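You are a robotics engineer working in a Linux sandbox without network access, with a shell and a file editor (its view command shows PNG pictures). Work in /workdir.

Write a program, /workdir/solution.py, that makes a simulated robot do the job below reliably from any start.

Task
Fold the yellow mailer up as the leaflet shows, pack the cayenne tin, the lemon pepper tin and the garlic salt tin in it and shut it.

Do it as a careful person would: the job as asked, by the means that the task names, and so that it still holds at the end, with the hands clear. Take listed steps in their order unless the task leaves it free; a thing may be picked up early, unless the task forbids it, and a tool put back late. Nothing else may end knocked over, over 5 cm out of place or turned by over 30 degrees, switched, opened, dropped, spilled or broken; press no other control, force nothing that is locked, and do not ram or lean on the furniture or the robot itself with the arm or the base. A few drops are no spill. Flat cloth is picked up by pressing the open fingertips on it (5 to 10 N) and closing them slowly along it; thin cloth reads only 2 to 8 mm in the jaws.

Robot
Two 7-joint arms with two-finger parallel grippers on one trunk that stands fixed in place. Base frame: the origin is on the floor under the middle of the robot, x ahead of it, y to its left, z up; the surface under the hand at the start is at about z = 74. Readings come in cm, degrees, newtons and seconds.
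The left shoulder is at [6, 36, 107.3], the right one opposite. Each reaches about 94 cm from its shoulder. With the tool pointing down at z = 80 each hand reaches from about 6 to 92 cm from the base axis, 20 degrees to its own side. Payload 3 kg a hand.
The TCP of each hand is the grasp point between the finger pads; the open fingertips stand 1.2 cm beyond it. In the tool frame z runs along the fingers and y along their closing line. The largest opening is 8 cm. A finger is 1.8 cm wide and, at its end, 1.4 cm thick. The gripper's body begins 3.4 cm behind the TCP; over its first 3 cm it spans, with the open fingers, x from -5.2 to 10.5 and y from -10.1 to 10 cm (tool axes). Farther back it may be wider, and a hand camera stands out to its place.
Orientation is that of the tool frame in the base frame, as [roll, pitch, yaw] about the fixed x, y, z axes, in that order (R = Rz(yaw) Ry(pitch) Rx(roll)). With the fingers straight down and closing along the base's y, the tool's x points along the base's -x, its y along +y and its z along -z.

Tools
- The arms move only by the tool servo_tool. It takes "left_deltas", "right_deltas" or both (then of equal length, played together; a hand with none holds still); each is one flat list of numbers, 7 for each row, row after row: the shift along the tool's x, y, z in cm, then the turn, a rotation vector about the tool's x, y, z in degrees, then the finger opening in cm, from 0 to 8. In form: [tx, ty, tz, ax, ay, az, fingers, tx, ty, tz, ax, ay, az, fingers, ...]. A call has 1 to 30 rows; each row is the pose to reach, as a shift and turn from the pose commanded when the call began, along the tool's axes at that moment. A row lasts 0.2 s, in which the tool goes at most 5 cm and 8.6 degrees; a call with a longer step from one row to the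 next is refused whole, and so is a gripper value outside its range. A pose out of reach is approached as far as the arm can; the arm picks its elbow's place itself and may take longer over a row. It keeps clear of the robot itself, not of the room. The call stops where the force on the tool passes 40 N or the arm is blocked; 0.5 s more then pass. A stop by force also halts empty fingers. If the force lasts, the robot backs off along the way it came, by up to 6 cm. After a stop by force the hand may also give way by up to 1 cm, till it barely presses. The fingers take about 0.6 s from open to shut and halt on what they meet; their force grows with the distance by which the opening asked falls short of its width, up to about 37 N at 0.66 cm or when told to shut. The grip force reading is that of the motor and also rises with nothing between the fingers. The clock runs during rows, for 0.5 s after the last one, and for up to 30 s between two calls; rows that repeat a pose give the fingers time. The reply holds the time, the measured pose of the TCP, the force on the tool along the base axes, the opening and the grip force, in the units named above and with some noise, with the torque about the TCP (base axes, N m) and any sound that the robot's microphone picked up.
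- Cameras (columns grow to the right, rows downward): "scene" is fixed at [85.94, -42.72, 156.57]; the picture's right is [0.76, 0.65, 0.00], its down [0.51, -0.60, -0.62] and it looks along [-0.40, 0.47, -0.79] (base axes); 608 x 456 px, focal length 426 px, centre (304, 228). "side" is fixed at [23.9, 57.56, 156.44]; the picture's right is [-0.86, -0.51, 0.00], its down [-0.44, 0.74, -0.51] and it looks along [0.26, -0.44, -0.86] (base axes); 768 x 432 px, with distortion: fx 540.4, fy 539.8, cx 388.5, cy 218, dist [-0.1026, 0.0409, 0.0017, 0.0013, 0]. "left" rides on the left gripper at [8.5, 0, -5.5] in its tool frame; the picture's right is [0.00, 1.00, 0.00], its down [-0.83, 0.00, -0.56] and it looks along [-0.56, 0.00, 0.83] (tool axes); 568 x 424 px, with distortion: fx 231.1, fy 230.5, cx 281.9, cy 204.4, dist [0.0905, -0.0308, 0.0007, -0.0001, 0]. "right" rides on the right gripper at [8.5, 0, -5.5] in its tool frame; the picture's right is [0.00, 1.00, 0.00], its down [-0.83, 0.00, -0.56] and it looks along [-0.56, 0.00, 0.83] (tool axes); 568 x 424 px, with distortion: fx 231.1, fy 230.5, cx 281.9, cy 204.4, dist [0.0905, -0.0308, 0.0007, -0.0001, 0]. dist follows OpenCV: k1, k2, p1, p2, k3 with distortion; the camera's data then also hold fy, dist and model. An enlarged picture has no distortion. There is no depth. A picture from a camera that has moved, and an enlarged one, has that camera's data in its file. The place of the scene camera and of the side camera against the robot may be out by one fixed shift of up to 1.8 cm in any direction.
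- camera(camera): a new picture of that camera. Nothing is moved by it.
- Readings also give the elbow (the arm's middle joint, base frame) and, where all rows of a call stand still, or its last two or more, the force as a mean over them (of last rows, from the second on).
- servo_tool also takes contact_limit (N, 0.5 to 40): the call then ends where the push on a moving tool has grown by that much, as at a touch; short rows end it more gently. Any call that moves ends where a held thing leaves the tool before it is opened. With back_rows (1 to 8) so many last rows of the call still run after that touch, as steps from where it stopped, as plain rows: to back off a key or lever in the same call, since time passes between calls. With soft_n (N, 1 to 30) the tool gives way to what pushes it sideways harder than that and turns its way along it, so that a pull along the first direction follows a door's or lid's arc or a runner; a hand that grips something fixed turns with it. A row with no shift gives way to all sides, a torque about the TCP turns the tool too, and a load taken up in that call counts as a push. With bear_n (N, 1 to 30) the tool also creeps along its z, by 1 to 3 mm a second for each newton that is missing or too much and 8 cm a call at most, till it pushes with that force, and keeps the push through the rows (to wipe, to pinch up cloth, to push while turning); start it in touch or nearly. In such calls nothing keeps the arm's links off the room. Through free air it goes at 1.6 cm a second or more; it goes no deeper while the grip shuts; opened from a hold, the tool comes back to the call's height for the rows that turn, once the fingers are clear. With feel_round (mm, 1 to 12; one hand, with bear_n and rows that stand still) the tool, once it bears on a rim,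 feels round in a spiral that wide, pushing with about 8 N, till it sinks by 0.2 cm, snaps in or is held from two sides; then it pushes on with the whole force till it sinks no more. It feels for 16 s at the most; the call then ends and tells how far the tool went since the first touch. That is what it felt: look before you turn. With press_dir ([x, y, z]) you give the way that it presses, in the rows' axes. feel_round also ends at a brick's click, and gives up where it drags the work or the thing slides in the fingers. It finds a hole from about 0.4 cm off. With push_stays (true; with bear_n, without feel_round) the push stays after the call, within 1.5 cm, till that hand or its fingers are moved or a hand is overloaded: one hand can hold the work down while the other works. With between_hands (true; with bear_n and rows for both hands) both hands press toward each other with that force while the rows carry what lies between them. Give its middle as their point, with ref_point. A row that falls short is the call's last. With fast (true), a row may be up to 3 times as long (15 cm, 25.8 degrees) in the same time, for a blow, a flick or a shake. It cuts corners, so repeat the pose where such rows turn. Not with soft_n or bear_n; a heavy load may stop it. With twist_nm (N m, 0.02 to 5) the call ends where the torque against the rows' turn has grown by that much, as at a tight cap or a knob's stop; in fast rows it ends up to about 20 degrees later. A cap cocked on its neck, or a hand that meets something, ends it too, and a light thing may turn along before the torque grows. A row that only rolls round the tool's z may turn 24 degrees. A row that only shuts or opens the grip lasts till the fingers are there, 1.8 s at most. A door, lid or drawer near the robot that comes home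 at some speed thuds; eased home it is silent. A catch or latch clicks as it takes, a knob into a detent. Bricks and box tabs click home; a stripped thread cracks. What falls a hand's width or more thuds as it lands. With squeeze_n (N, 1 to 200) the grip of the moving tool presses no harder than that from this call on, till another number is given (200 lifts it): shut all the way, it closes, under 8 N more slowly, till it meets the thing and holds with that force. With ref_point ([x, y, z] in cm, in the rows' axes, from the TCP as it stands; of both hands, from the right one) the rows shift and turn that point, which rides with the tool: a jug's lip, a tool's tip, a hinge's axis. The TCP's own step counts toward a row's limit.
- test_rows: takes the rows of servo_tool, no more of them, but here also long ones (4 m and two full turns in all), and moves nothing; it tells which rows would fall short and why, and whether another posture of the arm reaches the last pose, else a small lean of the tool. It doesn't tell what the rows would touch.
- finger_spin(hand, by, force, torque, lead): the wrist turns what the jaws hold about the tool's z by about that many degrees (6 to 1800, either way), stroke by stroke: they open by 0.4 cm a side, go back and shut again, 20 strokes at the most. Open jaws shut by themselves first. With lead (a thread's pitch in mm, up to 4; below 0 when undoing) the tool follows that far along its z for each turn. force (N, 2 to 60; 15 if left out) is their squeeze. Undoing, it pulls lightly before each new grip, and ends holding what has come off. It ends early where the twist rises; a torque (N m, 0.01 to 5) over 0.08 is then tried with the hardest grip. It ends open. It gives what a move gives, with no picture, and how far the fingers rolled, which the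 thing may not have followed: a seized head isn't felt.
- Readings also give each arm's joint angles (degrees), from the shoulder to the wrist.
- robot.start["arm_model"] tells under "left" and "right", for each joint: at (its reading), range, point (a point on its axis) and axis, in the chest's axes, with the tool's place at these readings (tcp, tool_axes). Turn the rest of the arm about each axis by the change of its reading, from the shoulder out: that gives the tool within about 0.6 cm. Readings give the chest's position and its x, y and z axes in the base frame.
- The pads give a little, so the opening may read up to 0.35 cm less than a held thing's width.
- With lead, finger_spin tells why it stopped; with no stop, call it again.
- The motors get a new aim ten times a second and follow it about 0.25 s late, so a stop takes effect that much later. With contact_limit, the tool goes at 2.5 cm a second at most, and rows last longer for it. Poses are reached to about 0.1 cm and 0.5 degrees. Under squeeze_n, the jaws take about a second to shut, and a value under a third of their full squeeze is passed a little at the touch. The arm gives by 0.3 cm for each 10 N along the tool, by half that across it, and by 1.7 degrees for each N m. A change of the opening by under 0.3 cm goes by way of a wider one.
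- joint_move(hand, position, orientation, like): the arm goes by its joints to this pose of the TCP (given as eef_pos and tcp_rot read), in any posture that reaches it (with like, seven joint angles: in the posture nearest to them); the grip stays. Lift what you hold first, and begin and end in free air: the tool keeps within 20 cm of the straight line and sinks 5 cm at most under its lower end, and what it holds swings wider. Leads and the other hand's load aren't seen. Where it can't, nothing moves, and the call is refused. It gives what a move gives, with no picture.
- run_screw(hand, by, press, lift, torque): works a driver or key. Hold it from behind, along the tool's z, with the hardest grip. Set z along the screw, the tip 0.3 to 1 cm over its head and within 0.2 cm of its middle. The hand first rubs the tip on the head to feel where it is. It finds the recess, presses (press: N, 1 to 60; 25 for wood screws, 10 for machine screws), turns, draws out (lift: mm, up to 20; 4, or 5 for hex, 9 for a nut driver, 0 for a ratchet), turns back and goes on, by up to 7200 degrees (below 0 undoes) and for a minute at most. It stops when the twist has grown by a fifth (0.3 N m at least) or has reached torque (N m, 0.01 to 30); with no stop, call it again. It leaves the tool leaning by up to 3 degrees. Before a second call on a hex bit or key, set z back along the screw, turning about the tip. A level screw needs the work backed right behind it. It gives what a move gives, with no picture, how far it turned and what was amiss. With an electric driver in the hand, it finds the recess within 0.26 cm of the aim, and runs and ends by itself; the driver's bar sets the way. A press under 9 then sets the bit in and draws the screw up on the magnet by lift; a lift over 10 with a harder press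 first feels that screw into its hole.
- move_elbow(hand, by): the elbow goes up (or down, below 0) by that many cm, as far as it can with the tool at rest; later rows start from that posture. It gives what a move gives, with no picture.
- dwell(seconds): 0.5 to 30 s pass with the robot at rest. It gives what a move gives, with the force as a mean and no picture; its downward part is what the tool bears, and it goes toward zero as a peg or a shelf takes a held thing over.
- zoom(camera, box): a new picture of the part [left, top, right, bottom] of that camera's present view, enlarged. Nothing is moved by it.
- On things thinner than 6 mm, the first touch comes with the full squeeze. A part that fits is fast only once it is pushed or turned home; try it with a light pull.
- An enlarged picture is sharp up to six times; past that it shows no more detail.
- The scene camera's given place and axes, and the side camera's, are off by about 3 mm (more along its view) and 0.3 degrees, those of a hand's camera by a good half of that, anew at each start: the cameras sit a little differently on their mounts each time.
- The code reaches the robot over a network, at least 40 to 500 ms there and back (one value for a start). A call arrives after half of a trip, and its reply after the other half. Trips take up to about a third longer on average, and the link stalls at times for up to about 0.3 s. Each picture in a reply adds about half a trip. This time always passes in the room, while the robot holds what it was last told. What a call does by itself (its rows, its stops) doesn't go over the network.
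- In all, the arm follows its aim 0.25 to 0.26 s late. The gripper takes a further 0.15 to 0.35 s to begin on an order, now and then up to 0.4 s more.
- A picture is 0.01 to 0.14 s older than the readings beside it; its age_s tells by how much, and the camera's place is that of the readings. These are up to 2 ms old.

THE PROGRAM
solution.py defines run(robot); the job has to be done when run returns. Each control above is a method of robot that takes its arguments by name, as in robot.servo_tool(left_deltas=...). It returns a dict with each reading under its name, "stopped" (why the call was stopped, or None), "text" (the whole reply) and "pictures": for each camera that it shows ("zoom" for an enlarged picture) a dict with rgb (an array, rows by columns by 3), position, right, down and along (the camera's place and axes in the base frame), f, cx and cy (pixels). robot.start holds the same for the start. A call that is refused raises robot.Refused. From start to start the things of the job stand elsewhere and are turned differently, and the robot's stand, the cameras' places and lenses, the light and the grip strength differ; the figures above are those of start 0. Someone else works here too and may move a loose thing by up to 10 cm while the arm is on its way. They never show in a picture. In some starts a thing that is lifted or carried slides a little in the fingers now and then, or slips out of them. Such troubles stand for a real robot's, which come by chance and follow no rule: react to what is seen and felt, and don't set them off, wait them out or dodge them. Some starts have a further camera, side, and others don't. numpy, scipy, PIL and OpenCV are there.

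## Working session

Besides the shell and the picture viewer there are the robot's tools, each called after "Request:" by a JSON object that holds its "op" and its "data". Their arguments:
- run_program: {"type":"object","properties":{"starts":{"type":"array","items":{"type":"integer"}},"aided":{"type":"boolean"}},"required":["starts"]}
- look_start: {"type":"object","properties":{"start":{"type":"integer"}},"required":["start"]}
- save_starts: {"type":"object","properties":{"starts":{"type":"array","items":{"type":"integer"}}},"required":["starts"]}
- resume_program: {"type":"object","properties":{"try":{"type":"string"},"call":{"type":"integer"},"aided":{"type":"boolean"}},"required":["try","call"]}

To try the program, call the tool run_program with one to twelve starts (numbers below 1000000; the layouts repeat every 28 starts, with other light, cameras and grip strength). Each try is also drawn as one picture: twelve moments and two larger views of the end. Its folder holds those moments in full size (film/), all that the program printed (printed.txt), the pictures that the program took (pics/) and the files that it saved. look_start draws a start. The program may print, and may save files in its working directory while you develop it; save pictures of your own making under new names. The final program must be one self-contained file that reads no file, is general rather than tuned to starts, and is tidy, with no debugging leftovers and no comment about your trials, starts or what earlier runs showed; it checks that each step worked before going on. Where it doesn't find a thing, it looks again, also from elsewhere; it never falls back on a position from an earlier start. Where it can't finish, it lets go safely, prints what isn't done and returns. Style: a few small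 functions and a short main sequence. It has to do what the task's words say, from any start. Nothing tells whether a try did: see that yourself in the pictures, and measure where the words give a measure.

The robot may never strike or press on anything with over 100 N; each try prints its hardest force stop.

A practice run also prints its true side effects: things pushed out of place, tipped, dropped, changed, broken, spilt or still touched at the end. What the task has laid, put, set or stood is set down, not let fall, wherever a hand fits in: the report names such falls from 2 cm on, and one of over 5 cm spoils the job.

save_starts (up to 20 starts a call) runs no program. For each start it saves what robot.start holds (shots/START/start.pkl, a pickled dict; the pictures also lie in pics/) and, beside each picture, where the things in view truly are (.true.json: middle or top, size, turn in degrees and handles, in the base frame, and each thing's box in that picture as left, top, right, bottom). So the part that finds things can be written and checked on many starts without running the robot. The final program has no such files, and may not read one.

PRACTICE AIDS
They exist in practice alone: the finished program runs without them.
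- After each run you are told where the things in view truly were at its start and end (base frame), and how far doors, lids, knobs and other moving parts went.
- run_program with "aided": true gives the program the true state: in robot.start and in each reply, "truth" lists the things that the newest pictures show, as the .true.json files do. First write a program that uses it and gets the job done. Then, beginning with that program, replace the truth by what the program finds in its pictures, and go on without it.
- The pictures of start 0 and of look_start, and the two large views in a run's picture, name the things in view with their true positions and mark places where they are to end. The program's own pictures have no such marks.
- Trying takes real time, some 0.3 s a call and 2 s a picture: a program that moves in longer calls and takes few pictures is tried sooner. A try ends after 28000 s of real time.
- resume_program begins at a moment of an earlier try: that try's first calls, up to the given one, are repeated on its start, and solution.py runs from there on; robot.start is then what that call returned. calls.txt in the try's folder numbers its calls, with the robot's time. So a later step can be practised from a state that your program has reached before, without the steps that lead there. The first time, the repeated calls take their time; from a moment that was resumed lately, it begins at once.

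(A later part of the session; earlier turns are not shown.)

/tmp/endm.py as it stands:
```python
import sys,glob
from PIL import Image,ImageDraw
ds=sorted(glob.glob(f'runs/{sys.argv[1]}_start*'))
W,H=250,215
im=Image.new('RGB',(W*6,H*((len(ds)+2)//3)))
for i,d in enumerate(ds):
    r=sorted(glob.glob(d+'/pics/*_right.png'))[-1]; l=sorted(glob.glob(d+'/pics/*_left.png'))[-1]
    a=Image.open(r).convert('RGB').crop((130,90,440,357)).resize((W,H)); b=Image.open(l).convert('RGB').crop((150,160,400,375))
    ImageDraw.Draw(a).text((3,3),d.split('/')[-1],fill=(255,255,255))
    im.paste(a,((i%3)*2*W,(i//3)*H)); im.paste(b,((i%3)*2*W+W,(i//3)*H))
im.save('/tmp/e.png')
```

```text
truly, parts that move: yellow mailer left back ear turns from 90 (shut) to 0 (open) degrees: 0 at the start, -21.2 to 142.9 on the way, 89.5 at the end; yellow mailer left lid wing turns from 90 (shut) to 0 (open) degrees: 0 at the start, -1.5 to 169.1 on the way, 92.2 at the end; yellow mailer back wall turns from 90 (shut) to 0 (open) degrees: -0 at the start, -0 to 144 on the way, 91.3 at the end; yellow mailer left outer wall turns from 90 (shut) to 0 (open) degrees: -0 at the start, -0 to 90.6 on the way, 89.5 at the end; yellow mailer left wall top turns from 90 (shut) to 0 (open) degrees: -0 at the start, -0 to 93.8 on the way, 87.4 at the end; yellow mailer lid turns from 90 (shut) to 0 (open) degrees: -0 at the start, -56.6 to 90 on the way, 90 at the end; yellow mailer left inner wall turns from 90 (shut) to 0 (open) degrees: -0 at the start, -0 to 109.8 on the way, 91.9 at the end; yellow mailer left front ear turns from 90 (shut) to 0 (open) degrees: -0 at the start, -0 to 171.6 on the way, 89.4 at the end
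The mailer is folded, packed and shut.

start 226: the program ran to its end; ended at 641 s after 323 calls; force stops 0; side effects: none; picture: runs/126_start226/film.png
truly, at the start (base frame, cm): yellow mailer middle [58.0, 17.5, 74.1], turned -17.0 degrees; cayenne tin middle [67.7, -23.8, 75.6], turned 36.0 degrees; yellow mailer inside top [58.1, 17.9, 74.3], turned -17.0 degrees; lemon pepper tin middle [63.0, -16.7, 75.6], turned 31.0 degrees; garlic salt tin middle [58.3, -9.5, 75.6], turned 37.0 degrees; small teal board middle [63.0, -16.7, 74.4], turned 33.0 degrees; yellow mailer back wall middle [60.3, 25.3, 74.1], turned to -0.0 degrees (shut 90.0, open 0.0); yellow mailer right back ear middle [71.5, 21.7, 74.1], turned to 0.0 degrees (shut 90.0, open 0.0); yellow mailer front wall middle [55.6, 9.8, 74.1], turned to 0.0 degrees (shut 90.0, open 0.0); yellow mailer lid middle [62.6, 32.8, 74.1], turned to -0.0 degrees (shut 90.0, open 0.0); yellow mailer left back ear middle [49.1, 28.5, 74.1], turned to 0.0 degrees (shut 90.0, open 0.0); yellow mailer right outer wall middle [70.2, 13.8, 74.1], turned to -0.0 degrees (shut 90.0, open 0.0); yellow mailer left outer wall middle [45.7, 21.2, 74.1], turned to -0.0 degrees (shut 90.0, open 0.0); yellow mailer right lid wing middle [73.0, 29.7, 74.1], turned to 0.0 degrees (shut 90.0, open 0.0); yellow mailer right wall top middle [73.3, 12.8, 74.1], turned to -0.0 degrees (shut 90.0, open 0.0); yellow mailer right front ear middle [66.9, 6.5, 74.1], turned to -0.0 degrees (shut 90.0, open 0.0)
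truly, at the end (base frame, cm): yellow mailer middle [49.8, 21.4, 74.1], turned -89.0 degrees; cayenne tin middle [50.4, 16.1, 75.1], turned 0.0 degrees; yellow mailer inside top [50.2, 21.4, 74.3], turned -89.0 degrees; lemon pepper tin middle [50.3, 26.8, 75.1], turned 0.0 degrees; garlic salt tin middle [50.1, 21.4, 75.1], turned 0.0 degrees; yellow mailer right wall top middle [49.9, 11.9, 80.0], turned to 93.1 degrees (shut 90.0, open 0.0); yellow mailer left wall top middle [49.7, 30.9, 80.1], turned to 87.1 degrees (shut 90.0, open 0.0); yellow mailer right front ear middle [46.7, 11.9, 77.2], turned to 89.5 degrees (shut 90.0, open 0.0); yellow mailer right outer wall middle [49.9, 11.6, 77.1], turned to 89.5 degrees (shut 90.0, open 0.0); yellow mailer right lid wing middle [50.0, 12.7, 77.8], turned to 89.5 degrees (shut 90.0, open 0.0); yellow mailer left front ear middle [46.5, 30.9, 77.2], turned to 89.4 degrees (shut 90.0, open 0.0); yellow mailer right inner wall middle [49.9, 12.3, 77.1], turned to 86.2 degrees (shut 90.0, open 0.0); yellow mailer left outer wall middle [49.7, 31.3, 77.1], turned to 89.5 degrees (shut 90.0, open 0.0); yellow mailer right back ear middle [52.7, 11.9, 76.9], turned to 89.4 degrees (shut 90.0, open 0.0); yellow mailer left lid wing middle [49.8, 30.0, 77.8], turned to 92.0 degrees (shut 90.0, open 0.0); yellow mailer left inner wall middle [49.7, 30.6, 77.2], turned to 92.2 degrees (shut 90.0, open 0.0)
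truly, parts that move: yellow mailer back wall turns from 90 (shut) to 0 (open) degrees: -0 at the start, -0 to 144.7 on the way, 91.3 at the end; yellow mailer right back ear turns from 90 (shut) to 0 (open) degrees: 0 at the start, -23 to 142.3 on the way, 89.4 at the end; yellow mailer front wall turns from 90 (shut) to 0 (open) degrees: 0 at the start, 0 to 96.6 on the way, 84.5 at the end; yellow mailer lid turns from 90 (shut) to 0 (open) degrees: -0 at the start, -57.4 to 90.3 on the way, 90.2 at the end; yellow mailer left back ear turns from 90 (shut) to 0 (open) degrees: 0 at the start, -23 to 142.3 on the way, 89.4 at the end; yellow mailer right outer wall turns from 90 (shut) to 0 (open) degrees: -0 at the start, -0 to 90.7 on the way, 89.5 at the end; yellow mailer left outer wall turns from 90 (shut) to 0 (open) degrees: -0 at the start, -0 to 90.4 on the way, 89.5 at the end; yellow mailer right lid wing turns from 90 (shut) to 0 (open) degrees: 0 at the start, 0 to 167.4 on the way, 89.5 at the end
The mailer is folded, packed and shut.

start 227: the program ran to its end; ended at 698 s after 339 calls; force stops 0; side effects: none; picture: runs/126_start227/film.png
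truly, at the start (base frame, cm): yellow mailer middle [56.6, 11.5, 74.1], turned -73.0 degrees; cayenne tin middle [50.7, -16.7, 75.6], turned -153.0 degrees; yellow mailer inside top [57.0, 11.6, 74.3], turned -73.0 degrees; lemon pepper tin middle [54.1, -24.5, 75.6], turned -158.0 degrees; garlic salt tin middle [57.5, -32.3, 75.6], turned -152.0 degrees; yellow mailer left back ear middle [60.8, 25.1, 74.1], turned to 0.0 degrees (shut 90.0, open 0.0); yellow mailer left lid wing middle [68.8, 26.5, 74.1], turned to 0.0 degrees (shut 90.0, open 0.0); yellow mailer back wall middle [64.4, 13.9, 74.1], turned to -0.0 degrees (shut 90.0, open 0.0); yellow mailer lid middle [72.0, 16.2, 74.1], turned to -0.0 degrees (shut 90.0, open 0.0); small teal board middle [54.1, -24.5, 74.4], turned -156.0 degrees; yellow mailer left outer wall middle [52.9, 23.7, 74.1], turned to -0.0 degrees (shut 90.0, open 0.0); yellow mailer tuck flap middle [79.2, 18.4, 74.1], turned to -0.0 degrees (shut 90.0, open 0.0); yellow mailer left wall top middle [52.0, 26.9, 74.1], turned to -0.0 degrees (shut 90.0, open 0.0); yellow mailer left inner wall middle [51.0, 30.0, 74.1], turned to -0.0 degrees (shut 90.0, open 0.0); yellow mailer leaflet middle [94.2, 21.4, 87.3], turned -88.0 degrees; yellow mailer right lid wing middle [75.2, 5.8, 74.1], turned to 0.0 degrees (shut 90.0, open 0.0)
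truly, at the end (base frame, cm): yellow mailer middle [49.9, 21.6, 74.1], turned -90.0 degrees; cayenne tin middle [50.5, 16.3, 75.1], turned -180.0 degrees; yellow mailer inside top [50.3, 21.6, 74.3], turned -90.0 degrees; lemon pepper tin middle [50.4, 27.0, 75.1], turned 180.0 degrees; garlic salt tin middle [50.3, 21.6, 75.1], turned 180.0 degrees; yellow mailer right wall top middle [49.9, 12.0, 80.0], turned to 93.9 degrees (shut 90.0, open 0.0); yellow mailer left wall top middle [49.9, 31.1, 80.1], turned to 86.0 degrees (shut 90.0, open 0.0); yellow mailer right front ear middle [46.8, 12.1, 77.2], turned to 89.4 degrees (shut 90.0, open 0.0); yellow mailer right outer wall middle [49.9, 11.7, 77.1], turned to 89.6 degrees (shut 90.0, open 0.0); yellow mailer left front ear middle [46.8, 31.1, 77.2], turned to 89.4 degrees (shut 90.0, open 0.0); yellow mailer right lid wing middle [50.0, 13.0, 77.7], turned to 92.6 degrees (shut 90.0, open 0.0); yellow mailer right inner wall middle [49.9, 12.4, 77.1], turned to 85.3 degrees (shut 90.0, open 0.0); yellow mailer left outer wall middle [49.9, 31.4, 77.1], turned to 89.5 degrees (shut 90.0, open 0.0); yellow mailer right back ear middle [52.8, 12.1, 76.9], turned to 89.5 degrees (shut 90.0, open 0.0); yellow mailer left inner wall middle [49.9, 30.7, 77.2], turned to 93.2 degrees (shut 90.0, open 0.0); yellow mailer left lid wing middle [50.0, 30.1, 77.7], turned to 93.4 degrees (shut 90.0, open 0.0)
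truly, parts that move: yellow mailer left back ear turns from 90 (shut) to 0 (open) degrees: 0 at the start, -21.3 to 143.4 on the way, 89.5 at the end; yellow mailer left lid wing turns from 90 (shut) to 0 (open) degrees: 0 at the start, -1.5 to 171.9 on the way, 93.4 at the end; yellow mailer back wall turns from 90 (shut) to 0 (open) degrees: -0 at the start, -0 to 144 on the way, 91.3 at the end; yellow mailer lid turns from 90 (shut) to 0 (open) degrees: -0 at the start, -56.9 to 91.4 on the way, 91.3 at the end; yellow mailer left outer wall turns from 90 (shut) to 0 (open) degrees: -0 at the start, -0.2 to 90.4 on the way, 89.5 at the end; yellow mailer tuck flap turns from 90 (shut) to 0 (open) degrees: -0 at the start, -0.5 to 110.8 on the way, 88.1 at the end; yellow mailer left wall top turns from 90 (shut) to 0 (open) degrees: -0 at the start, -0 to 89.3 on the way, 86 at the end; yellow mailer left inner wall turns from 90 (shut) to 0 (open) degrees: -0 at the start, -0 to 110.3 on the way, 93.2 at the end
The mailer is folded, packed and shut.

start 229: the program ran to its end; ended at 706 s after 316 calls; force stops 0; side effects: none; picture: runs/126_start229/film.png
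truly, at the start (base frame, cm): yellow mailer middle [43.6, 19.5, 74.1], turned -26.0 degrees; cayenne tin middle [39.0, -8.6, 75.6], turned -139.0 degrees; yellow mailer inside top [43.8, 19.8, 74.3], turned -26.0 degrees; lemon pepper tin middle [44.2, -15.3, 75.6], turned -144.0 degrees; garlic salt tin middle [49.4, -22.0, 75.6], turned -138.0 degrees; yellow mailer right back ear middle [57.7, 21.5, 74.1], turned to 0.0 degrees (shut 90.0, open 0.0); small teal board middle [44.2, -15.3, 74.4], turned -142.0 degrees; yellow mailer right outer wall middle [55.2, 13.9, 74.1], turned to -0.0 degrees (shut 90.0, open 0.0); yellow mailer leaflet middle [78.8, 28.2, 87.3], turned -101.0 degrees; yellow mailer right wall top middle [58.1, 12.4, 74.1], turned to -0.0 degrees (shut 90.0, open 0.0); yellow mailer right lid wing middle [60.4, 29.2, 74.1], turned to 0.0 degrees (shut 90.0, open 0.0); yellow mailer back wall middle [47.2, 26.8, 74.1], turned to -0.0 degrees (shut 90.0, open 0.0); yellow mailer right inner wall middle [61.0, 11.0, 74.1], turned to -0.0 degrees (shut 90.0, open 0.0); yellow mailer lid middle [50.7, 33.9, 74.1], turned to -0.0 degrees (shut 90.0, open 0.0); yellow mailer right front ear middle [50.7, 7.2, 74.1], turned to -0.0 degrees (shut 90.0, open 0.0); yellow mailer front wall middle [40.1, 12.2, 74.1], turned to 0.0 degrees (shut 90.0, open 0.0)
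truly, at the end (base frame, cm): yellow mailer middle [46.4, 21.3, 74.1], turned -90.0 degrees; cayenne tin middle [47.0, 16.0, 75.1], turned 180.0 degrees; yellow mailer inside top [46.8, 21.3, 74.3], turned -90.0 degrees; lemon pepper tin middle [46.8, 26.6, 75.1], turned 180.0 degrees; garlic salt tin middle [46.9, 21.3, 75.1], turned 180.0 degrees; yellow mailer right wall top middle [46.4, 11.7, 80.0], turned to 92.1 degrees (shut 90.0, open 0.0); yellow mailer left wall top middle [46.4, 30.8, 80.1], turned to 86.6 degrees (shut 90.0, open 0.0); yellow mailer right front ear middle [43.2, 11.7, 77.2], turned to 89.4 degrees (shut 90.0, open 0.0); yellow mailer right outer wall middle [46.4, 11.4, 77.1], turned to 89.5 degrees (shut 90.0, open 0.0); yellow mailer left front ear middle [43.2, 30.8, 77.2], turned to 89.4 degrees (shut 90.0, open 0.0); yellow mailer right lid wing middle [46.5, 12.7, 77.7], turned to 93.3 degrees (shut 90.0, open 0.0); yellow mailer right inner wall middle [46.4, 12.1, 77.2], turned to 87.2 degrees (shut 90.0, open 0.0); yellow mailer left outer wall middle [46.4, 31.1, 77.1], turned to 89.5 degrees (shut 90.0, open 0.0); yellow mailer right back ear middle [49.2, 11.7, 76.9], turned to 89.4 degrees (shut 90.0, open 0.0); yellow mailer left lid wing middle [46.5, 29.9, 77.7], turned to 91.6 degrees (shut 90.0, open 0.0); yellow mailer left inner wall middle [46.4, 30.4, 77.2], turned to 92.6 degrees (shut 90.0, open 0.0)
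truly, parts that move: yellow mailer right back ear turns from 90 (shut) to 0 (open) degrees: 0 at the start, -20.9 to 143.9 on the way, 89.4 at the end; yellow mailer right outer wall turns from 90 (shut) to 0 (open) degrees: -0 at the start, -0 to 90.7 on the way, 89.5 at the end; yellow mailer right wall top turns from 90 (shut) to 0 (open) degrees: -0 at the start, -0 to 92.1 on the way, 92.1 at the end; yellow mailer right lid wing turns from 90 (shut) to 0 (open) degrees: 0 at the start, 0 to 172 on the way, 93.3 at the end; yellow mailer back wall turns from 90 (shut) to 0 (open) degrees: -0 at the start, -0 to 143.9 on the way, 91.3 at the end; yellow mailer right inner wall turns from 90 (shut) to 0 (open) degrees: -0 at the start, -0 to 110.3 on the way, 87.2 at the end; yellow mailer lid turns from 90 (shut) to 0 (open) degrees: -0 at the start, -56.7 to 90.7 on the way, 90.7 at the end; yellow mailer right front ear turns from 90 (shut) to 0 (open) degrees: -0 at the start, -0 to 172 on the way, 89.4 at the end
The mailer is folded, packed and shut.

start 230: the program ran to its end; ended at 812 s after 368 calls; force stops 0; side effects: none; picture: runs/126_start230/film.png
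truly, at the start (base frame, cm): yellow mailer middle [52.0, 25.1, 74.1], turned -64.0 degrees; cayenne tin middle [86.7, -9.2, 75.6], turned 148.0 degrees; yellow mailer inside top [52.3, 25.2, 74.3], turned -64.0 degrees; lemon pepper tin middle [81.8, -16.1, 75.6], turned 143.0 degrees; garlic salt tin middle [76.9, -23.1, 75.6], turned 149.0 degrees; yellow mailer back wall middle [59.3, 28.6, 74.1], turned to -0.0 degrees (shut 90.0, open 0.0); yellow mailer lid middle [66.4, 32.0, 74.1], turned to -0.0 degrees (shut 90.0, open 0.0); yellow mailer right back ear middle [64.2, 17.9, 74.1], turned to 0.0 degrees (shut 90.0, open 0.0); yellow mailer right lid wing middle [71.2, 22.3, 74.1], turned to 0.0 degrees (shut 90.0, open 0.0); yellow mailer left back ear middle [54.0, 39.1, 74.1], turned to 0.0 degrees (shut 90.0, open 0.0); yellow mailer left lid wing middle [61.7, 41.8, 74.1], turned to 0.0 degrees (shut 90.0, open 0.0); yellow mailer tuck flap middle [73.2, 35.3, 74.1], turned to -0.0 degrees (shut 90.0, open 0.0); yellow mailer right outer wall middle [57.5, 13.5, 74.1], turned to -0.0 degrees (shut 90.0, open 0.0); yellow mailer left outer wall middle [46.4, 36.6, 74.1], turned to -0.0 degrees (shut 90.0, open 0.0); yellow mailer right wall top middle [59.0, 10.6, 74.1], turned to -0.0 degrees (shut 90.0, open 0.0); yellow mailer front wall middle [44.7, 21.6, 74.1], turned to 0.0 degrees (shut 90.0, open 0.0)
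truly, at the end (base frame, cm): yellow mailer middle [49.9, 21.4, 74.1], turned -90.0 degrees; cayenne tin middle [50.4, 15.9, 75.1], turned -180.0 degrees; yellow mailer inside top [50.3, 21.4, 74.3], turned -90.0 degrees; lemon pepper tin middle [50.6, 26.5, 75.1], turned 179.0 degrees; garlic salt tin middle [50.7, 21.4, 75.1], turned 180.0 degrees; yellow mailer right wall top middle [49.9, 11.8, 80.0], turned to 92.7 degrees (shut 90.0, open 0.0); yellow mailer left wall top middle [49.9, 30.9, 80.1], turned to 85.6 degrees (shut 90.0, open 0.0); yellow mailer right front ear middle [46.7, 11.9, 77.2], turned to 89.5 degrees (shut 90.0, open 0.0); yellow mailer right outer wall middle [49.9, 11.5, 77.1], turned to 89.5 degrees (shut 90.0, open 0.0); yellow mailer left front ear middle [46.7, 30.9, 77.2], turned to 89.4 degrees (shut 90.0, open 0.0); yellow mailer right lid wing middle [50.0, 12.7, 77.7], turned to 91.8 degrees (shut 90.0, open 0.0); yellow mailer right inner wall middle [49.9, 12.2, 77.2], turned to 86.6 degrees (shut 90.0, open 0.0); yellow mailer left outer wall middle [49.9, 31.2, 77.1], turned to 89.5 degrees (shut 90.0, open 0.0); yellow mailer right back ear middle [52.8, 11.9, 76.9], turned to 89.4 degrees (shut 90.0, open 0.0); yellow mailer left inner wall middle [49.9, 30.5, 77.2], turned to 93.6 degrees (shut 90.0, open 0.0); yellow mailer left lid wing middle [50.0, 29.9, 77.7], turned to 94.3 degrees (shut 90.0, open 0.0)
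truly, parts that move: yellow mailer back wall turns from 90 (shut) to 0 (open) degrees: -0 at the start, -0.2 to 143.6 on the way, 91.3 at the end; yellow mailer lid turns from 90 (shut) to 0 (open) degrees: -0 at the start, -56.3 to 90.8 on the way, 90.8 at the end; yellow mailer right back ear turns from 90 (shut) to 0 (open) degrees: 0 at the start, -20.1 to 141.2 on the way, 89.4 at the end; yellow mailer right lid wing turns from 90 (shut) to 0 (open) degrees: 0 at the start, 0 to 170.4 on the way, 91.8 at the end; yellow mailer left back ear turns from 90 (shut) to 0 (open) degrees: 0 at the start, -20.1 to 144.3 on the way, 89.5 at the end; yellow mailer left lid wing turns from 90 (shut) to 0 (open) degrees: 0 at the start, -1.5 to 171.6 on the way, 94.3 at the end; yellow mailer tuck flap turns from 90 (shut) to 0 (open) degrees: -0 at the start, -0.3 to 113.2 on the way, 88.6 at the end; yellow mailer right outer wall turns from 90 (shut) to 0 (open) degrees: -0 at the start, -0 to 90.5 on the way, 89.5 at the end
The mailer is folded, packed and shut.

start 231: the program ran to its end; ended at 729 s after 354 calls; force stops 0; side effects: none; picture: runs/126_start231/film.png
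truly, at the start (base frame, cm): yellow mailer middle [56.6, 24.3, 74.1], turned 163.0 degrees; cayenne tin middle [73.3, -22.4, 75.6], turned 61.0 degrees; yellow mailer inside top [56.5, 23.9, 74.3], turned 163.0 degrees; lemon pepper tin middle [66.2, -17.9, 75.6], turned 56.0 degrees; garlic salt tin middle [59.0, -13.3, 75.6], turned 62.0 degrees; yellow mailer front wall middle [59.0, 32.0, 74.1], turned to 0.0 degrees (shut 90.0, open 0.0); small teal board middle [66.2, -17.9, 74.4], turned 58.0 degrees; yellow mailer left front ear middle [70.2, 28.4, 74.1], turned to -0.0 degrees (shut 90.0, open 0.0); yellow mailer right front ear middle [47.8, 35.3, 74.1], turned to -0.0 degrees (shut 90.0, open 0.0); yellow mailer left outer wall middle [68.9, 20.5, 74.1], turned to -0.0 degrees (shut 90.0, open 0.0); yellow mailer left wall top middle [72.0, 19.5, 74.1], turned to -0.0 degrees (shut 90.0, open 0.0); yellow mailer right outer wall middle [44.4, 28.0, 74.1], turned to -0.0 degrees (shut 90.0, open 0.0); yellow mailer back wall middle [54.3, 16.5, 74.1], turned to -0.0 degrees (shut 90.0, open 0.0); yellow mailer left inner wall middle [75.1, 18.6, 74.1], turned to -0.0 degrees (shut 90.0, open 0.0); yellow mailer left back ear middle [65.5, 13.2, 74.1], turned to 0.0 degrees (shut 90.0, open 0.0); yellow mailer right wall top middle [41.3, 29.0, 74.1], turned to -0.0 degrees (shut 90.0, open 0.0)
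truly, at the end (base frame, cm): yellow mailer middle [49.8, 21.5, 74.1], turned -90.0 degrees; cayenne tin middle [50.3, 16.1, 75.1], turned 0.0 degrees; yellow mailer inside top [50.2, 21.5, 74.3], turned -90.0 degrees; lemon pepper tin middle [50.4, 26.7, 75.1], turned 0.0 degrees; garlic salt tin middle [50.5, 21.6, 75.1], turned 0.0 degrees; yellow mailer right wall top middle [49.8, 12.0, 80.0], turned to 91.5 degrees (shut 90.0, open 0.0); yellow mailer left wall top middle [49.8, 31.1, 80.1], turned to 85.0 degrees (shut 90.0, open 0.0); yellow mailer right front ear middle [46.6, 12.0, 77.2], turned to 89.4 degrees (shut 90.0, open 0.0); yellow mailer right outer wall middle [49.8, 11.7, 77.1], turned to 89.5 degrees (shut 90.0, open 0.0); yellow mailer right lid wing middle [49.9, 12.9, 77.7], turned to 92.8 degrees (shut 90.0, open 0.0); yellow mailer left front ear middle [46.6, 31.0, 77.2], turned to 89.4 degrees (shut 90.0, open 0.0); yellow mailer right inner wall middle [49.8, 12.4, 77.2], turned to 87.8 degrees (shut 90.0, open 0.0); yellow mailer left outer wall middle [49.8, 31.4, 77.1], turned to 89.5 degrees (shut 90.0, open 0.0); yellow mailer right back ear middle [52.7, 12.0, 76.9], turned to 89.5 degrees (shut 90.0, open 0.0); yellow mailer left inner wall middle [49.8, 30.7, 77.2], turned to 94.3 degrees (shut 90.0, open 0.0); yellow mailer left lid wing middle [49.9, 30.1, 77.7], turned to 92.4 degrees (shut 90.0, open 0.0)
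truly, parts that move: yellow mailer front wall turns from 90 (shut) to 0 (open) degrees: 0 at the start, 0 to 96.3 on the way, 84.1 at the end; yellow mailer left front ear turns from 90 (shut) to 0 (open) degrees: -0 at the start, -0 to 172 on the way, 89.4 at the end; yellow mailer right front ear turns from 90 (shut) to 0 (open) degrees: -0 at the start, -0 to 171 on the way, 89.4 at the end; yellow mailer left outer wall turns from 90 (shut) to 0 (open) degrees: -0 at the start, -0 to 90.7 on the way, 89.5 at the end; yellow mailer left wall top turns from 90 (shut) to 0 (open) degrees: -0 at the start, -0 to 90.3 on the way, 85 at the end; yellow mailer right outer wall turns from 90 (shut) to 0 (open) degrees: -0 at the start, -0 to 90.7 on the way, 89.5 at the end; yellow mailer back wall turns from 90 (shut) to 0 (open) degrees: -0 at the start, -0.3 to 145.1 on the way, 91.3 at the end; yellow mailer left inner wall turns from 90 (shut) to 0 (open) degrees: -0 at the start, -0 to 111.2 on the way, 94.3 at the end
The mailer is folded, packed and shut.

start 233: the program ran to its end; ended at 624 s after 328 calls; force stops 0; side effects: none; picture: runs/126_start233/film.png
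truly, at the start (base frame, cm): yellow mailer middle [51.7, 18.2, 74.1], turned 68.0 degrees; cayenne tin middle [57.6, -26.5, 75.6], turned 40.0 degrees; yellow mailer inside top [51.3, 18.4, 74.3], turned 68.0 degrees; lemon pepper tin middle [52.4, -19.7, 75.6], turned 35.0 degrees; garlic salt tin middle [47.3, -12.9, 75.6], turned 41.0 degrees; small teal board middle [52.4, -19.7, 74.4], turned 37.0 degrees; yellow mailer leaflet middle [77.9, 22.5, 87.3], turned -93.0 degrees; yellow mailer left inner wall middle [44.3, 0.4, 74.1], turned to -0.0 degrees (shut 90.0, open 0.0); yellow mailer left wall top middle [45.5, 3.3, 74.1], turned to -0.0 degrees (shut 90.0, open 0.0); yellow mailer front wall middle [59.1, 15.1, 74.1], turned to 0.0 degrees (shut 90.0, open 0.0); yellow mailer right front ear middle [63.5, 26.0, 74.1], turned to -0.0 degrees (shut 90.0, open 0.0); yellow mailer left front ear middle [54.5, 4.3, 74.1], turned to -0.0 degrees (shut 90.0, open 0.0); yellow mailer right outer wall middle [56.5, 30.0, 74.1], turned to -0.0 degrees (shut 90.0, open 0.0); yellow mailer left outer wall middle [46.8, 6.4, 74.1], turned to -0.0 degrees (shut 90.0, open 0.0); yellow mailer right wall top middle [57.8, 33.1, 74.1], turned to -0.0 degrees (shut 90.0, open 0.0); yellow mailer right inner wall middle [59.0, 36.0, 74.1], turned to -0.0 degrees (shut 90.0, open 0.0)
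truly, at the end (base frame, cm): yellow mailer middle [48.7, 21.9, 74.1], turned -90.0 degrees; cayenne tin middle [49.3, 16.4, 75.1], turned 1.0 degrees; yellow mailer inside top [49.1, 21.9, 74.3], turned -90.0 degrees; lemon pepper tin middle [49.1, 27.3, 75.1], turned 0.0 degrees; garlic salt tin middle [49.4, 22.0, 75.1], turned 0.0 degrees; yellow mailer right wall top middle [48.8, 12.4, 80.0], turned to 93.7 degrees (shut 90.0, open 0.0); yellow mailer left wall top middle [48.7, 31.4, 80.1], turned to 86.8 degrees (shut 90.0, open 0.0); yellow mailer right front ear middle [45.6, 12.4, 77.2], turned to 89.4 degrees (shut 90.0, open 0.0); yellow mailer right outer wall middle [48.8, 12.0, 77.1], turned to 89.6 degrees (shut 90.0, open 0.0); yellow mailer right lid wing middle [48.8, 13.2, 77.8], turned to 88.9 degrees (shut 90.0, open 0.0); yellow mailer left front ear middle [45.5, 31.4, 77.2], turned to 89.4 degrees (shut 90.0, open 0.0); yellow mailer right inner wall middle [48.8, 12.8, 77.1], turned to 85.6 degrees (shut 90.0, open 0.0); yellow mailer left outer wall middle [48.7, 31.7, 77.1], turned to 89.5 degrees (shut 90.0, open 0.0); yellow mailer right back ear middle [51.6, 12.4, 76.9], turned to 89.5 degrees (shut 90.0, open 0.0); yellow mailer left lid wing middle [48.8, 30.6, 77.8], turned to 90.6 degrees (shut 90.0, open 0.0); yellow mailer left inner wall middle [48.7, 31.0, 77.2], turned to 92.5 degrees (shut 90.0, open 0.0)
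truly, parts that move: yellow mailer left inner wall turns from 90 (shut) to 0 (open) degrees: -0 at the start, -0 to 111 on the way, 92.5 at the end; yellow mailer left wall top turns from 90 (shut) to 0 (open) degrees: -0 at the start, -0 to 92.1 on the way, 86.8 at the end; yellow mailer front wall turns from 90 (shut) to 0 (open) degrees: 0 at the start, 0 to 96.9 on the way, 84.7 at the end; yellow mailer right front ear turns from 90 (shut) to 0 (open) degrees: -0 at the start, -0 to 169.1 on the way, 89.4 at the end; yellow mailer left front ear turns from 90 (shut) to 0 (open) degrees: -0 at the start, -0 to 172 on the way, 89.4 at the end; yellow mailer right outer wall turns from 90 (shut) to 0 (open) degrees: -0 at the start, -0.2 to 90.5 on the way, 89.6 at the end; yellow mailer left outer wall turns from 90 (shut) to 0 (open) degrees: -0 at the start, -0 to 90.5 on the way, 89.5 at the end; yellow mailer right wall top turns from 90 (shut) to 0 (open) degrees: -0 at the start, -0 to 93.8 on the way, 93.7 at the end
The mailer is folded, packed and shut.

start 235: the program ran to its end; ended at 602 s after 329 calls; force stops 1, the hardest at 40 N; side effects: none; picture: runs/126_start235/film.png
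truly, at the start (base frame, cm): yellow mailer middle [51.6, 11.5, 74.1], turned -37.0 degrees; cayenne tin middle [66.5, -32.8, 75.6], turned 1.0 degrees; yellow mailer inside top [51.8, 11.8, 74.3], turned -37.0 degrees; lemon pepper tin middle [66.8, -24.4, 75.6], turned -4.0 degrees; garlic salt tin middle [67.1, -15.9, 75.6], turned 2.0 degrees; yellow mailer leaflet middle [85.1, 23.5, 87.3], turned -82.0 degrees; yellow mailer lid middle [61.3, 24.3, 74.1], turned to -0.0 degrees (shut 90.0, open 0.0); yellow mailer tuck flap middle [65.9, 30.3, 74.1], turned to -0.0 degrees (shut 90.0, open 0.0); yellow mailer right lid wing middle [70.0, 17.7, 74.1], turned to 0.0 degrees (shut 90.0, open 0.0); yellow mailer back wall middle [56.5, 17.9, 74.1], turned to -0.0 degrees (shut 90.0, open 0.0); yellow mailer right back ear middle [65.8, 10.7, 74.1], turned to 0.0 degrees (shut 90.0, open 0.0); yellow mailer left lid wing middle [52.7, 30.8, 74.1], turned to 0.0 degrees (shut 90.0, open 0.0); yellow mailer left back ear middle [47.1, 24.9, 74.1], turned to 0.0 degrees (shut 90.0, open 0.0); small teal board middle [66.8, -24.4, 74.4], turned -2.0 degrees; yellow mailer right outer wall middle [61.8, 3.7, 74.1], turned to -0.0 degrees (shut 90.0, open 0.0); yellow mailer right wall top middle [64.4, 1.7, 74.1], turned to -0.0 degrees (shut 90.0, open 0.0)
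truly, at the end (base frame, cm): yellow mailer middle [49.8, 21.7, 74.1], turned -90.0 degrees; cayenne tin middle [50.3, 16.4, 75.1], turned 1.0 degrees; yellow mailer inside top [50.2, 21.7, 74.3], turned -90.0 degrees; lemon pepper tin middle [50.2, 27.1, 75.1], turned 0.0 degrees; garlic salt tin middle [50.4, 21.8, 75.1], turned 0.0 degrees; yellow mailer right wall top middle [49.8, 12.2, 80.0], turned to 94.0 degrees (shut 90.0, open 0.0); yellow mailer left wall top middle [49.7, 31.2, 80.1], turned to 86.5 degrees (shut 90.0, open 0.0); yellow mailer right front ear middle [46.6, 12.2, 77.1], turned to 89.4 degrees (shut 90.0, open 0.0); yellow mailer right outer wall middle [49.8, 11.9, 77.1], turned to 89.6 degrees (shut 90.0, open 0.0); yellow mailer right lid wing middle [49.9, 13.0, 77.7], turned to 90.3 degrees (shut 90.0, open 0.0); yellow mailer left front ear middle [46.6, 31.2, 77.1], turned to 89.4 degrees (shut 90.0, open 0.0); yellow mailer right inner wall middle [49.8, 12.6, 77.1], turned to 85.3 degrees (shut 90.0, open 0.0); yellow mailer left outer wall middle [49.7, 31.6, 77.1], turned to 89.5 degrees (shut 90.0, open 0.0); yellow mailer right back ear middle [52.6, 12.2, 76.9], turned to 89.5 degrees (shut 90.0, open 0.0); yellow mailer left inner wall middle [49.7, 30.9, 77.2], turned to 92.7 degrees (shut 90.0, open 0.0); yellow mailer left lid wing middle [49.9, 30.4, 77.7], turned to 91.8 degrees (shut 90.0, open 0.0)
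truly, parts that move: yellow mailer lid turns from 90 (shut) to 0 (open) degrees: -0 at the start, -57.4 to 91.4 on the way, 91.3 at the end; yellow mailer tuck flap turns from 90 (shut) to 0 (open) degrees: -0 at the start, -0 to 113.6 on the way, 88.2 at the end; yellow mailer right lid wing turns from 90 (shut) to 0 (open) degrees: 0 at the start, 0 to 171.5 on the way, 90.3 at the end; yellow mailer back wall turns from 90 (shut) to 0 (open) degrees: -0 at the start, -0 to 144.3 on the way, 91.3 at the end; yellow mailer right back ear turns from 90 (shut) to 0 (open) degrees: 0 at the start, -21.9 to 144.9 on the way, 89.5 at the end; yellow mailer left lid wing turns from 90 (shut) to 0 (open) degrees: 0 at the start, -1.5 to 170.7 on the way, 91.8 at the end; yellow mailer left back ear turns from 90 (shut) to 0 (open) degrees: 0 at the start, -21.9 to 141.3 on the way, 89.5 at the end; yellow mailer right outer wall turns from 90 (shut) to 0 (open) degrees: -0 at the start, -0 to 90.5 on the way, 89.6 at the end
The mailer is folded, packed and shut.

start 236: the program ran to its end; ended at 650 s after 328 calls; force stops 0; side effects: none; picture: runs/126_start236/film.png
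truly, at the start (base frame, cm): yellow mailer middle [50.3, 18.9, 74.1], turned -89.0 degrees; cayenne tin middle [80.7, -22.1, 75.6], turned 90.0 degrees; yellow mailer inside top [50.7, 18.9, 74.3], turned -89.0 degrees; lemon pepper tin middle [72.2, -21.7, 75.6], turned 85.0 degrees; garlic salt tin middle [63.7, -21.3, 75.6], turned 91.0 degrees; yellow mailer back wall middle [58.5, 19.0, 74.1], turned to -0.0 degrees (shut 90.0, open 0.0); yellow mailer front wall middle [42.3, 18.7, 74.1], turned to 0.0 degrees (shut 90.0, open 0.0); yellow mailer left outer wall middle [50.1, 31.7, 74.1], turned to -0.0 degrees (shut 90.0, open 0.0); yellow mailer right outer wall middle [50.6, 6.1, 74.1], turned to -0.0 degrees (shut 90.0, open 0.0); yellow mailer left back ear middle [58.1, 30.7, 74.1], turned to 0.0 degrees (shut 90.0, open 0.0); yellow mailer right back ear middle [58.5, 7.3, 74.1], turned to 0.0 degrees (shut 90.0, open 0.0); yellow mailer lid middle [66.4, 19.1, 74.1], turned to -0.0 degrees (shut 90.0, open 0.0); yellow mailer left front ear middle [42.2, 30.5, 74.1], turned to -0.0 degrees (shut 90.0, open 0.0); yellow mailer right front ear middle [42.6, 7.0, 74.1], turned to -0.0 degrees (shut 90.0, open 0.0); yellow mailer left wall top middle [50.1, 35.0, 74.1], turned to -0.0 degrees (shut 90.0, open 0.0); yellow mailer right wall top middle [50.6, 2.8, 74.1], turned to -0.0 degrees (shut 90.0, open 0.0)
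truly, at the end (base frame, cm): yellow mailer middle [49.9, 21.8, 74.1], turned -90.0 degrees; cayenne tin middle [50.3, 16.3, 75.1], turned 0.0 degrees; yellow mailer inside top [50.3, 21.8, 74.3], turned -90.0 degrees; lemon pepper tin middle [50.5, 27.1, 75.1], turned 0.0 degrees; garlic salt tin middle [50.4, 21.8, 75.1], turned 0.0 degrees; yellow mailer right wall top middle [49.9, 12.3, 80.0], turned to 91.6 degrees (shut 90.0, open 0.0); yellow mailer left wall top middle [49.9, 31.3, 80.1], turned to 85.9 degrees (shut 90.0, open 0.0); yellow mailer right front ear middle [46.7, 12.3, 77.2], turned to 89.4 degrees (shut 90.0, open 0.0); yellow mailer right outer wall middle [49.9, 11.9, 77.1], turned to 89.5 degrees (shut 90.0, open 0.0); yellow mailer left front ear middle [46.7, 31.3, 77.2], turned to 89.4 degrees (shut 90.0, open 0.0); yellow mailer right lid wing middle [50.0, 13.2, 77.7], turned to 92.4 degrees (shut 90.0, open 0.0); yellow mailer right inner wall middle [49.9, 12.7, 77.2], turned to 87.7 degrees (shut 90.0, open 0.0); yellow mailer left outer wall middle [49.9, 31.6, 77.1], turned to 89.5 degrees (shut 90.0, open 0.0); yellow mailer right back ear middle [52.7, 12.3, 76.9], turned to 89.5 degrees (shut 90.0, open 0.0); yellow mailer left inner wall middle [49.9, 30.9, 77.2], turned to 93.4 degrees (shut 90.0, open 0.0); yellow mailer left lid wing middle [50.0, 30.4, 77.7], turned to 92.7 degrees (shut 90.0, open 0.0)
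truly, parts that move: yellow mailer back wall turns from 90 (shut) to 0 (open) degrees: -0 at the start, -0 to 143.3 on the way, 91.3 at the end; yellow mailer front wall turns from 90 (shut) to 0 (open) degrees: 0 at the start, 0 to 95 on the way, 84.1 at the end; yellow mailer left outer wall turns from 90 (shut) to 0 (open) degrees: -0 at the start, -0.1 to 90.4 on the way, 89.5 at the end; yellow mailer right outer wall turns from 90 (shut) to 0 (open) degrees: -0 at the start, -0 to 90.5 on the way, 89.5 at the end; yellow mailer left back ear turns from 90 (shut) to 0 (open) degrees: 0 at the start, -19.1 to 144.5 on the way, 89.5 at the end; yellow mailer right back ear turns from 90 (shut) to 0 (open) degrees: 0 at the start, -19.1 to 146.3 on the way, 89.5 at the end; yellow mailer lid turns from 90 (shut) to 0 (open) degrees: -0 at the start, -56.7 to 90.8 on the way, 90.7 at the end; yellow mailer left front ear turns from 90 (shut) to 0 (open) degrees: -0 at the start, -0 to 165.2 on the way, 89.4 at the end
The mailer is folded, packed and shut.

start 237: the program ran to its end; ended at 650 s after 338 calls; force stops 1, the hardest at 40 N; side effects: none; picture: runs/126_start237/film.png
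truly, at the start (base frame, cm): yellow mailer middle [61.4, 17.6, 74.1], turned 72.0 degrees; cayenne tin middle [48.3, -11.9, 75.6], turned -169.0 degrees; yellow mailer inside top [61.0, 17.7, 74.3], turned 72.0 degrees; lemon pepper tin middle [49.6, -20.3, 75.6], turned -174.0 degrees; garlic salt tin middle [50.8, -28.7, 75.6], turned -168.0 degrees; small teal board middle [49.6, -20.3, 74.4], turned -172.0 degrees; yellow mailer right back ear middle [57.4, 31.2, 74.1], turned to 0.0 degrees (shut 90.0, open 0.0); yellow mailer back wall middle [53.7, 20.1, 74.1], turned to -0.0 degrees (shut 90.0, open 0.0); yellow mailer right lid wing middle [49.5, 32.9, 74.1], turned to 0.0 degrees (shut 90.0, open 0.0); yellow mailer lid middle [46.1, 22.5, 74.1], turned to -0.0 degrees (shut 90.0, open 0.0); yellow mailer right outer wall middle [65.3, 29.8, 74.1], turned to -0.0 degrees (shut 90.0, open 0.0); yellow mailer right wall top middle [66.3, 32.9, 74.1], turned to -0.0 degrees (shut 90.0, open 0.0); yellow mailer tuck flap middle [38.9, 24.9, 74.1], turned to -0.0 degrees (shut 90.0, open 0.0); yellow mailer right inner wall middle [67.3, 35.9, 74.1], turned to -0.0 degrees (shut 90.0, open 0.0); yellow mailer left back ear middle [50.2, 8.9, 74.1], turned to 0.0 degrees (shut 90.0, open 0.0); yellow mailer right front ear middle [72.6, 26.3, 74.1], turned to -0.0 degrees (shut 90.0, open 0.0)
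truly, at the end (base frame, cm): yellow mailer middle [49.8, 21.7, 74.1], turned -90.0 degrees; cayenne tin middle [50.3, 16.3, 75.1], turned 180.0 degrees; yellow mailer inside top [50.2, 21.7, 74.3], turned -90.0 degrees; lemon pepper tin middle [50.4, 26.9, 75.1], turned 179.0 degrees; garlic salt tin middle [50.4, 21.6, 75.1], turned -180.0 degrees; yellow mailer right wall top middle [49.8, 12.2, 80.0], turned to 93.0 degrees (shut 90.0, open 0.0); yellow mailer left wall top middle [49.7, 31.2, 80.1], turned to 86.6 degrees (shut 90.0, open 0.0); yellow mailer right front ear middle [46.6, 12.2, 77.2], turned to 89.5 degrees (shut 90.0, open 0.0); yellow mailer right outer wall middle [49.8, 11.8, 77.1], turned to 89.5 degrees (shut 90.0, open 0.0); yellow mailer left front ear middle [46.5, 31.2, 77.2], turned to 89.4 degrees (shut 90.0, open 0.0); yellow mailer right lid wing middle [49.9, 13.0, 77.7], turned to 89.7 degrees (shut 90.0, open 0.0); yellow mailer right inner wall middle [49.8, 12.6, 77.1], turned to 86.3 degrees (shut 90.0, open 0.0); yellow mailer left outer wall middle [49.7, 31.5, 77.1], turned to 89.5 degrees (shut 90.0, open 0.0); yellow mailer right back ear middle [52.6, 12.2, 76.9], turned to 89.4 degrees (shut 90.0, open 0.0); yellow mailer left inner wall middle [49.7, 30.8, 77.2], turned to 92.6 degrees (shut 90.0, open 0.0); yellow mailer left lid wing middle [49.8, 30.3, 77.7], turned to 92.0 degrees (shut 90.0, open 0.0)
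truly, parts that move: yellow mailer right back ear turns from 90 (shut) to 0 (open) degrees: 0 at the start, -22.3 to 143.4 on the way, 89.4 at the end; yellow mailer back wall turns from 90 (shut) to 0 (open) degrees: -0 at the start, -0 to 144.4 on the way, 91.3 at the end; yellow mailer right lid wing turns from 90 (shut) to 0 (open) degrees: 0 at the start, 0 to 170.8 on the way, 89.7 at the end; yellow mailer lid turns from 90 (shut) to 0 (open) degrees: -0 at the start, -57.4 to 91.4 on the way, 91.2 at the end; yellow mailer right outer wall turns from 90 (shut) to 0 (open) degrees: -0 at the start, -0 to 90.5 on the way, 89.5 at the end; yellow mailer right wall top turns from 90 (shut) to 0 (open) degrees: -0 at the start, -0 to 93.2 on the way, 93 at the end; yellow mailer tuck flap turns from 90 (shut) to 0 (open) degrees: -0 at the start, -0.5 to 121.5 on the way, 88.2 at the end; yellow mailer right inner wall turns from 90 (shut) to 0 (open) degrees: -0 at the start, -0 to 110.5 on the way, 86.3 at the end
The mailer is folded, packed and shut.
```

```bash
cd /workdir && python3 /tmp/endm.py 126; cmp solution.py final_v7.py
```

```text
(no output)
```

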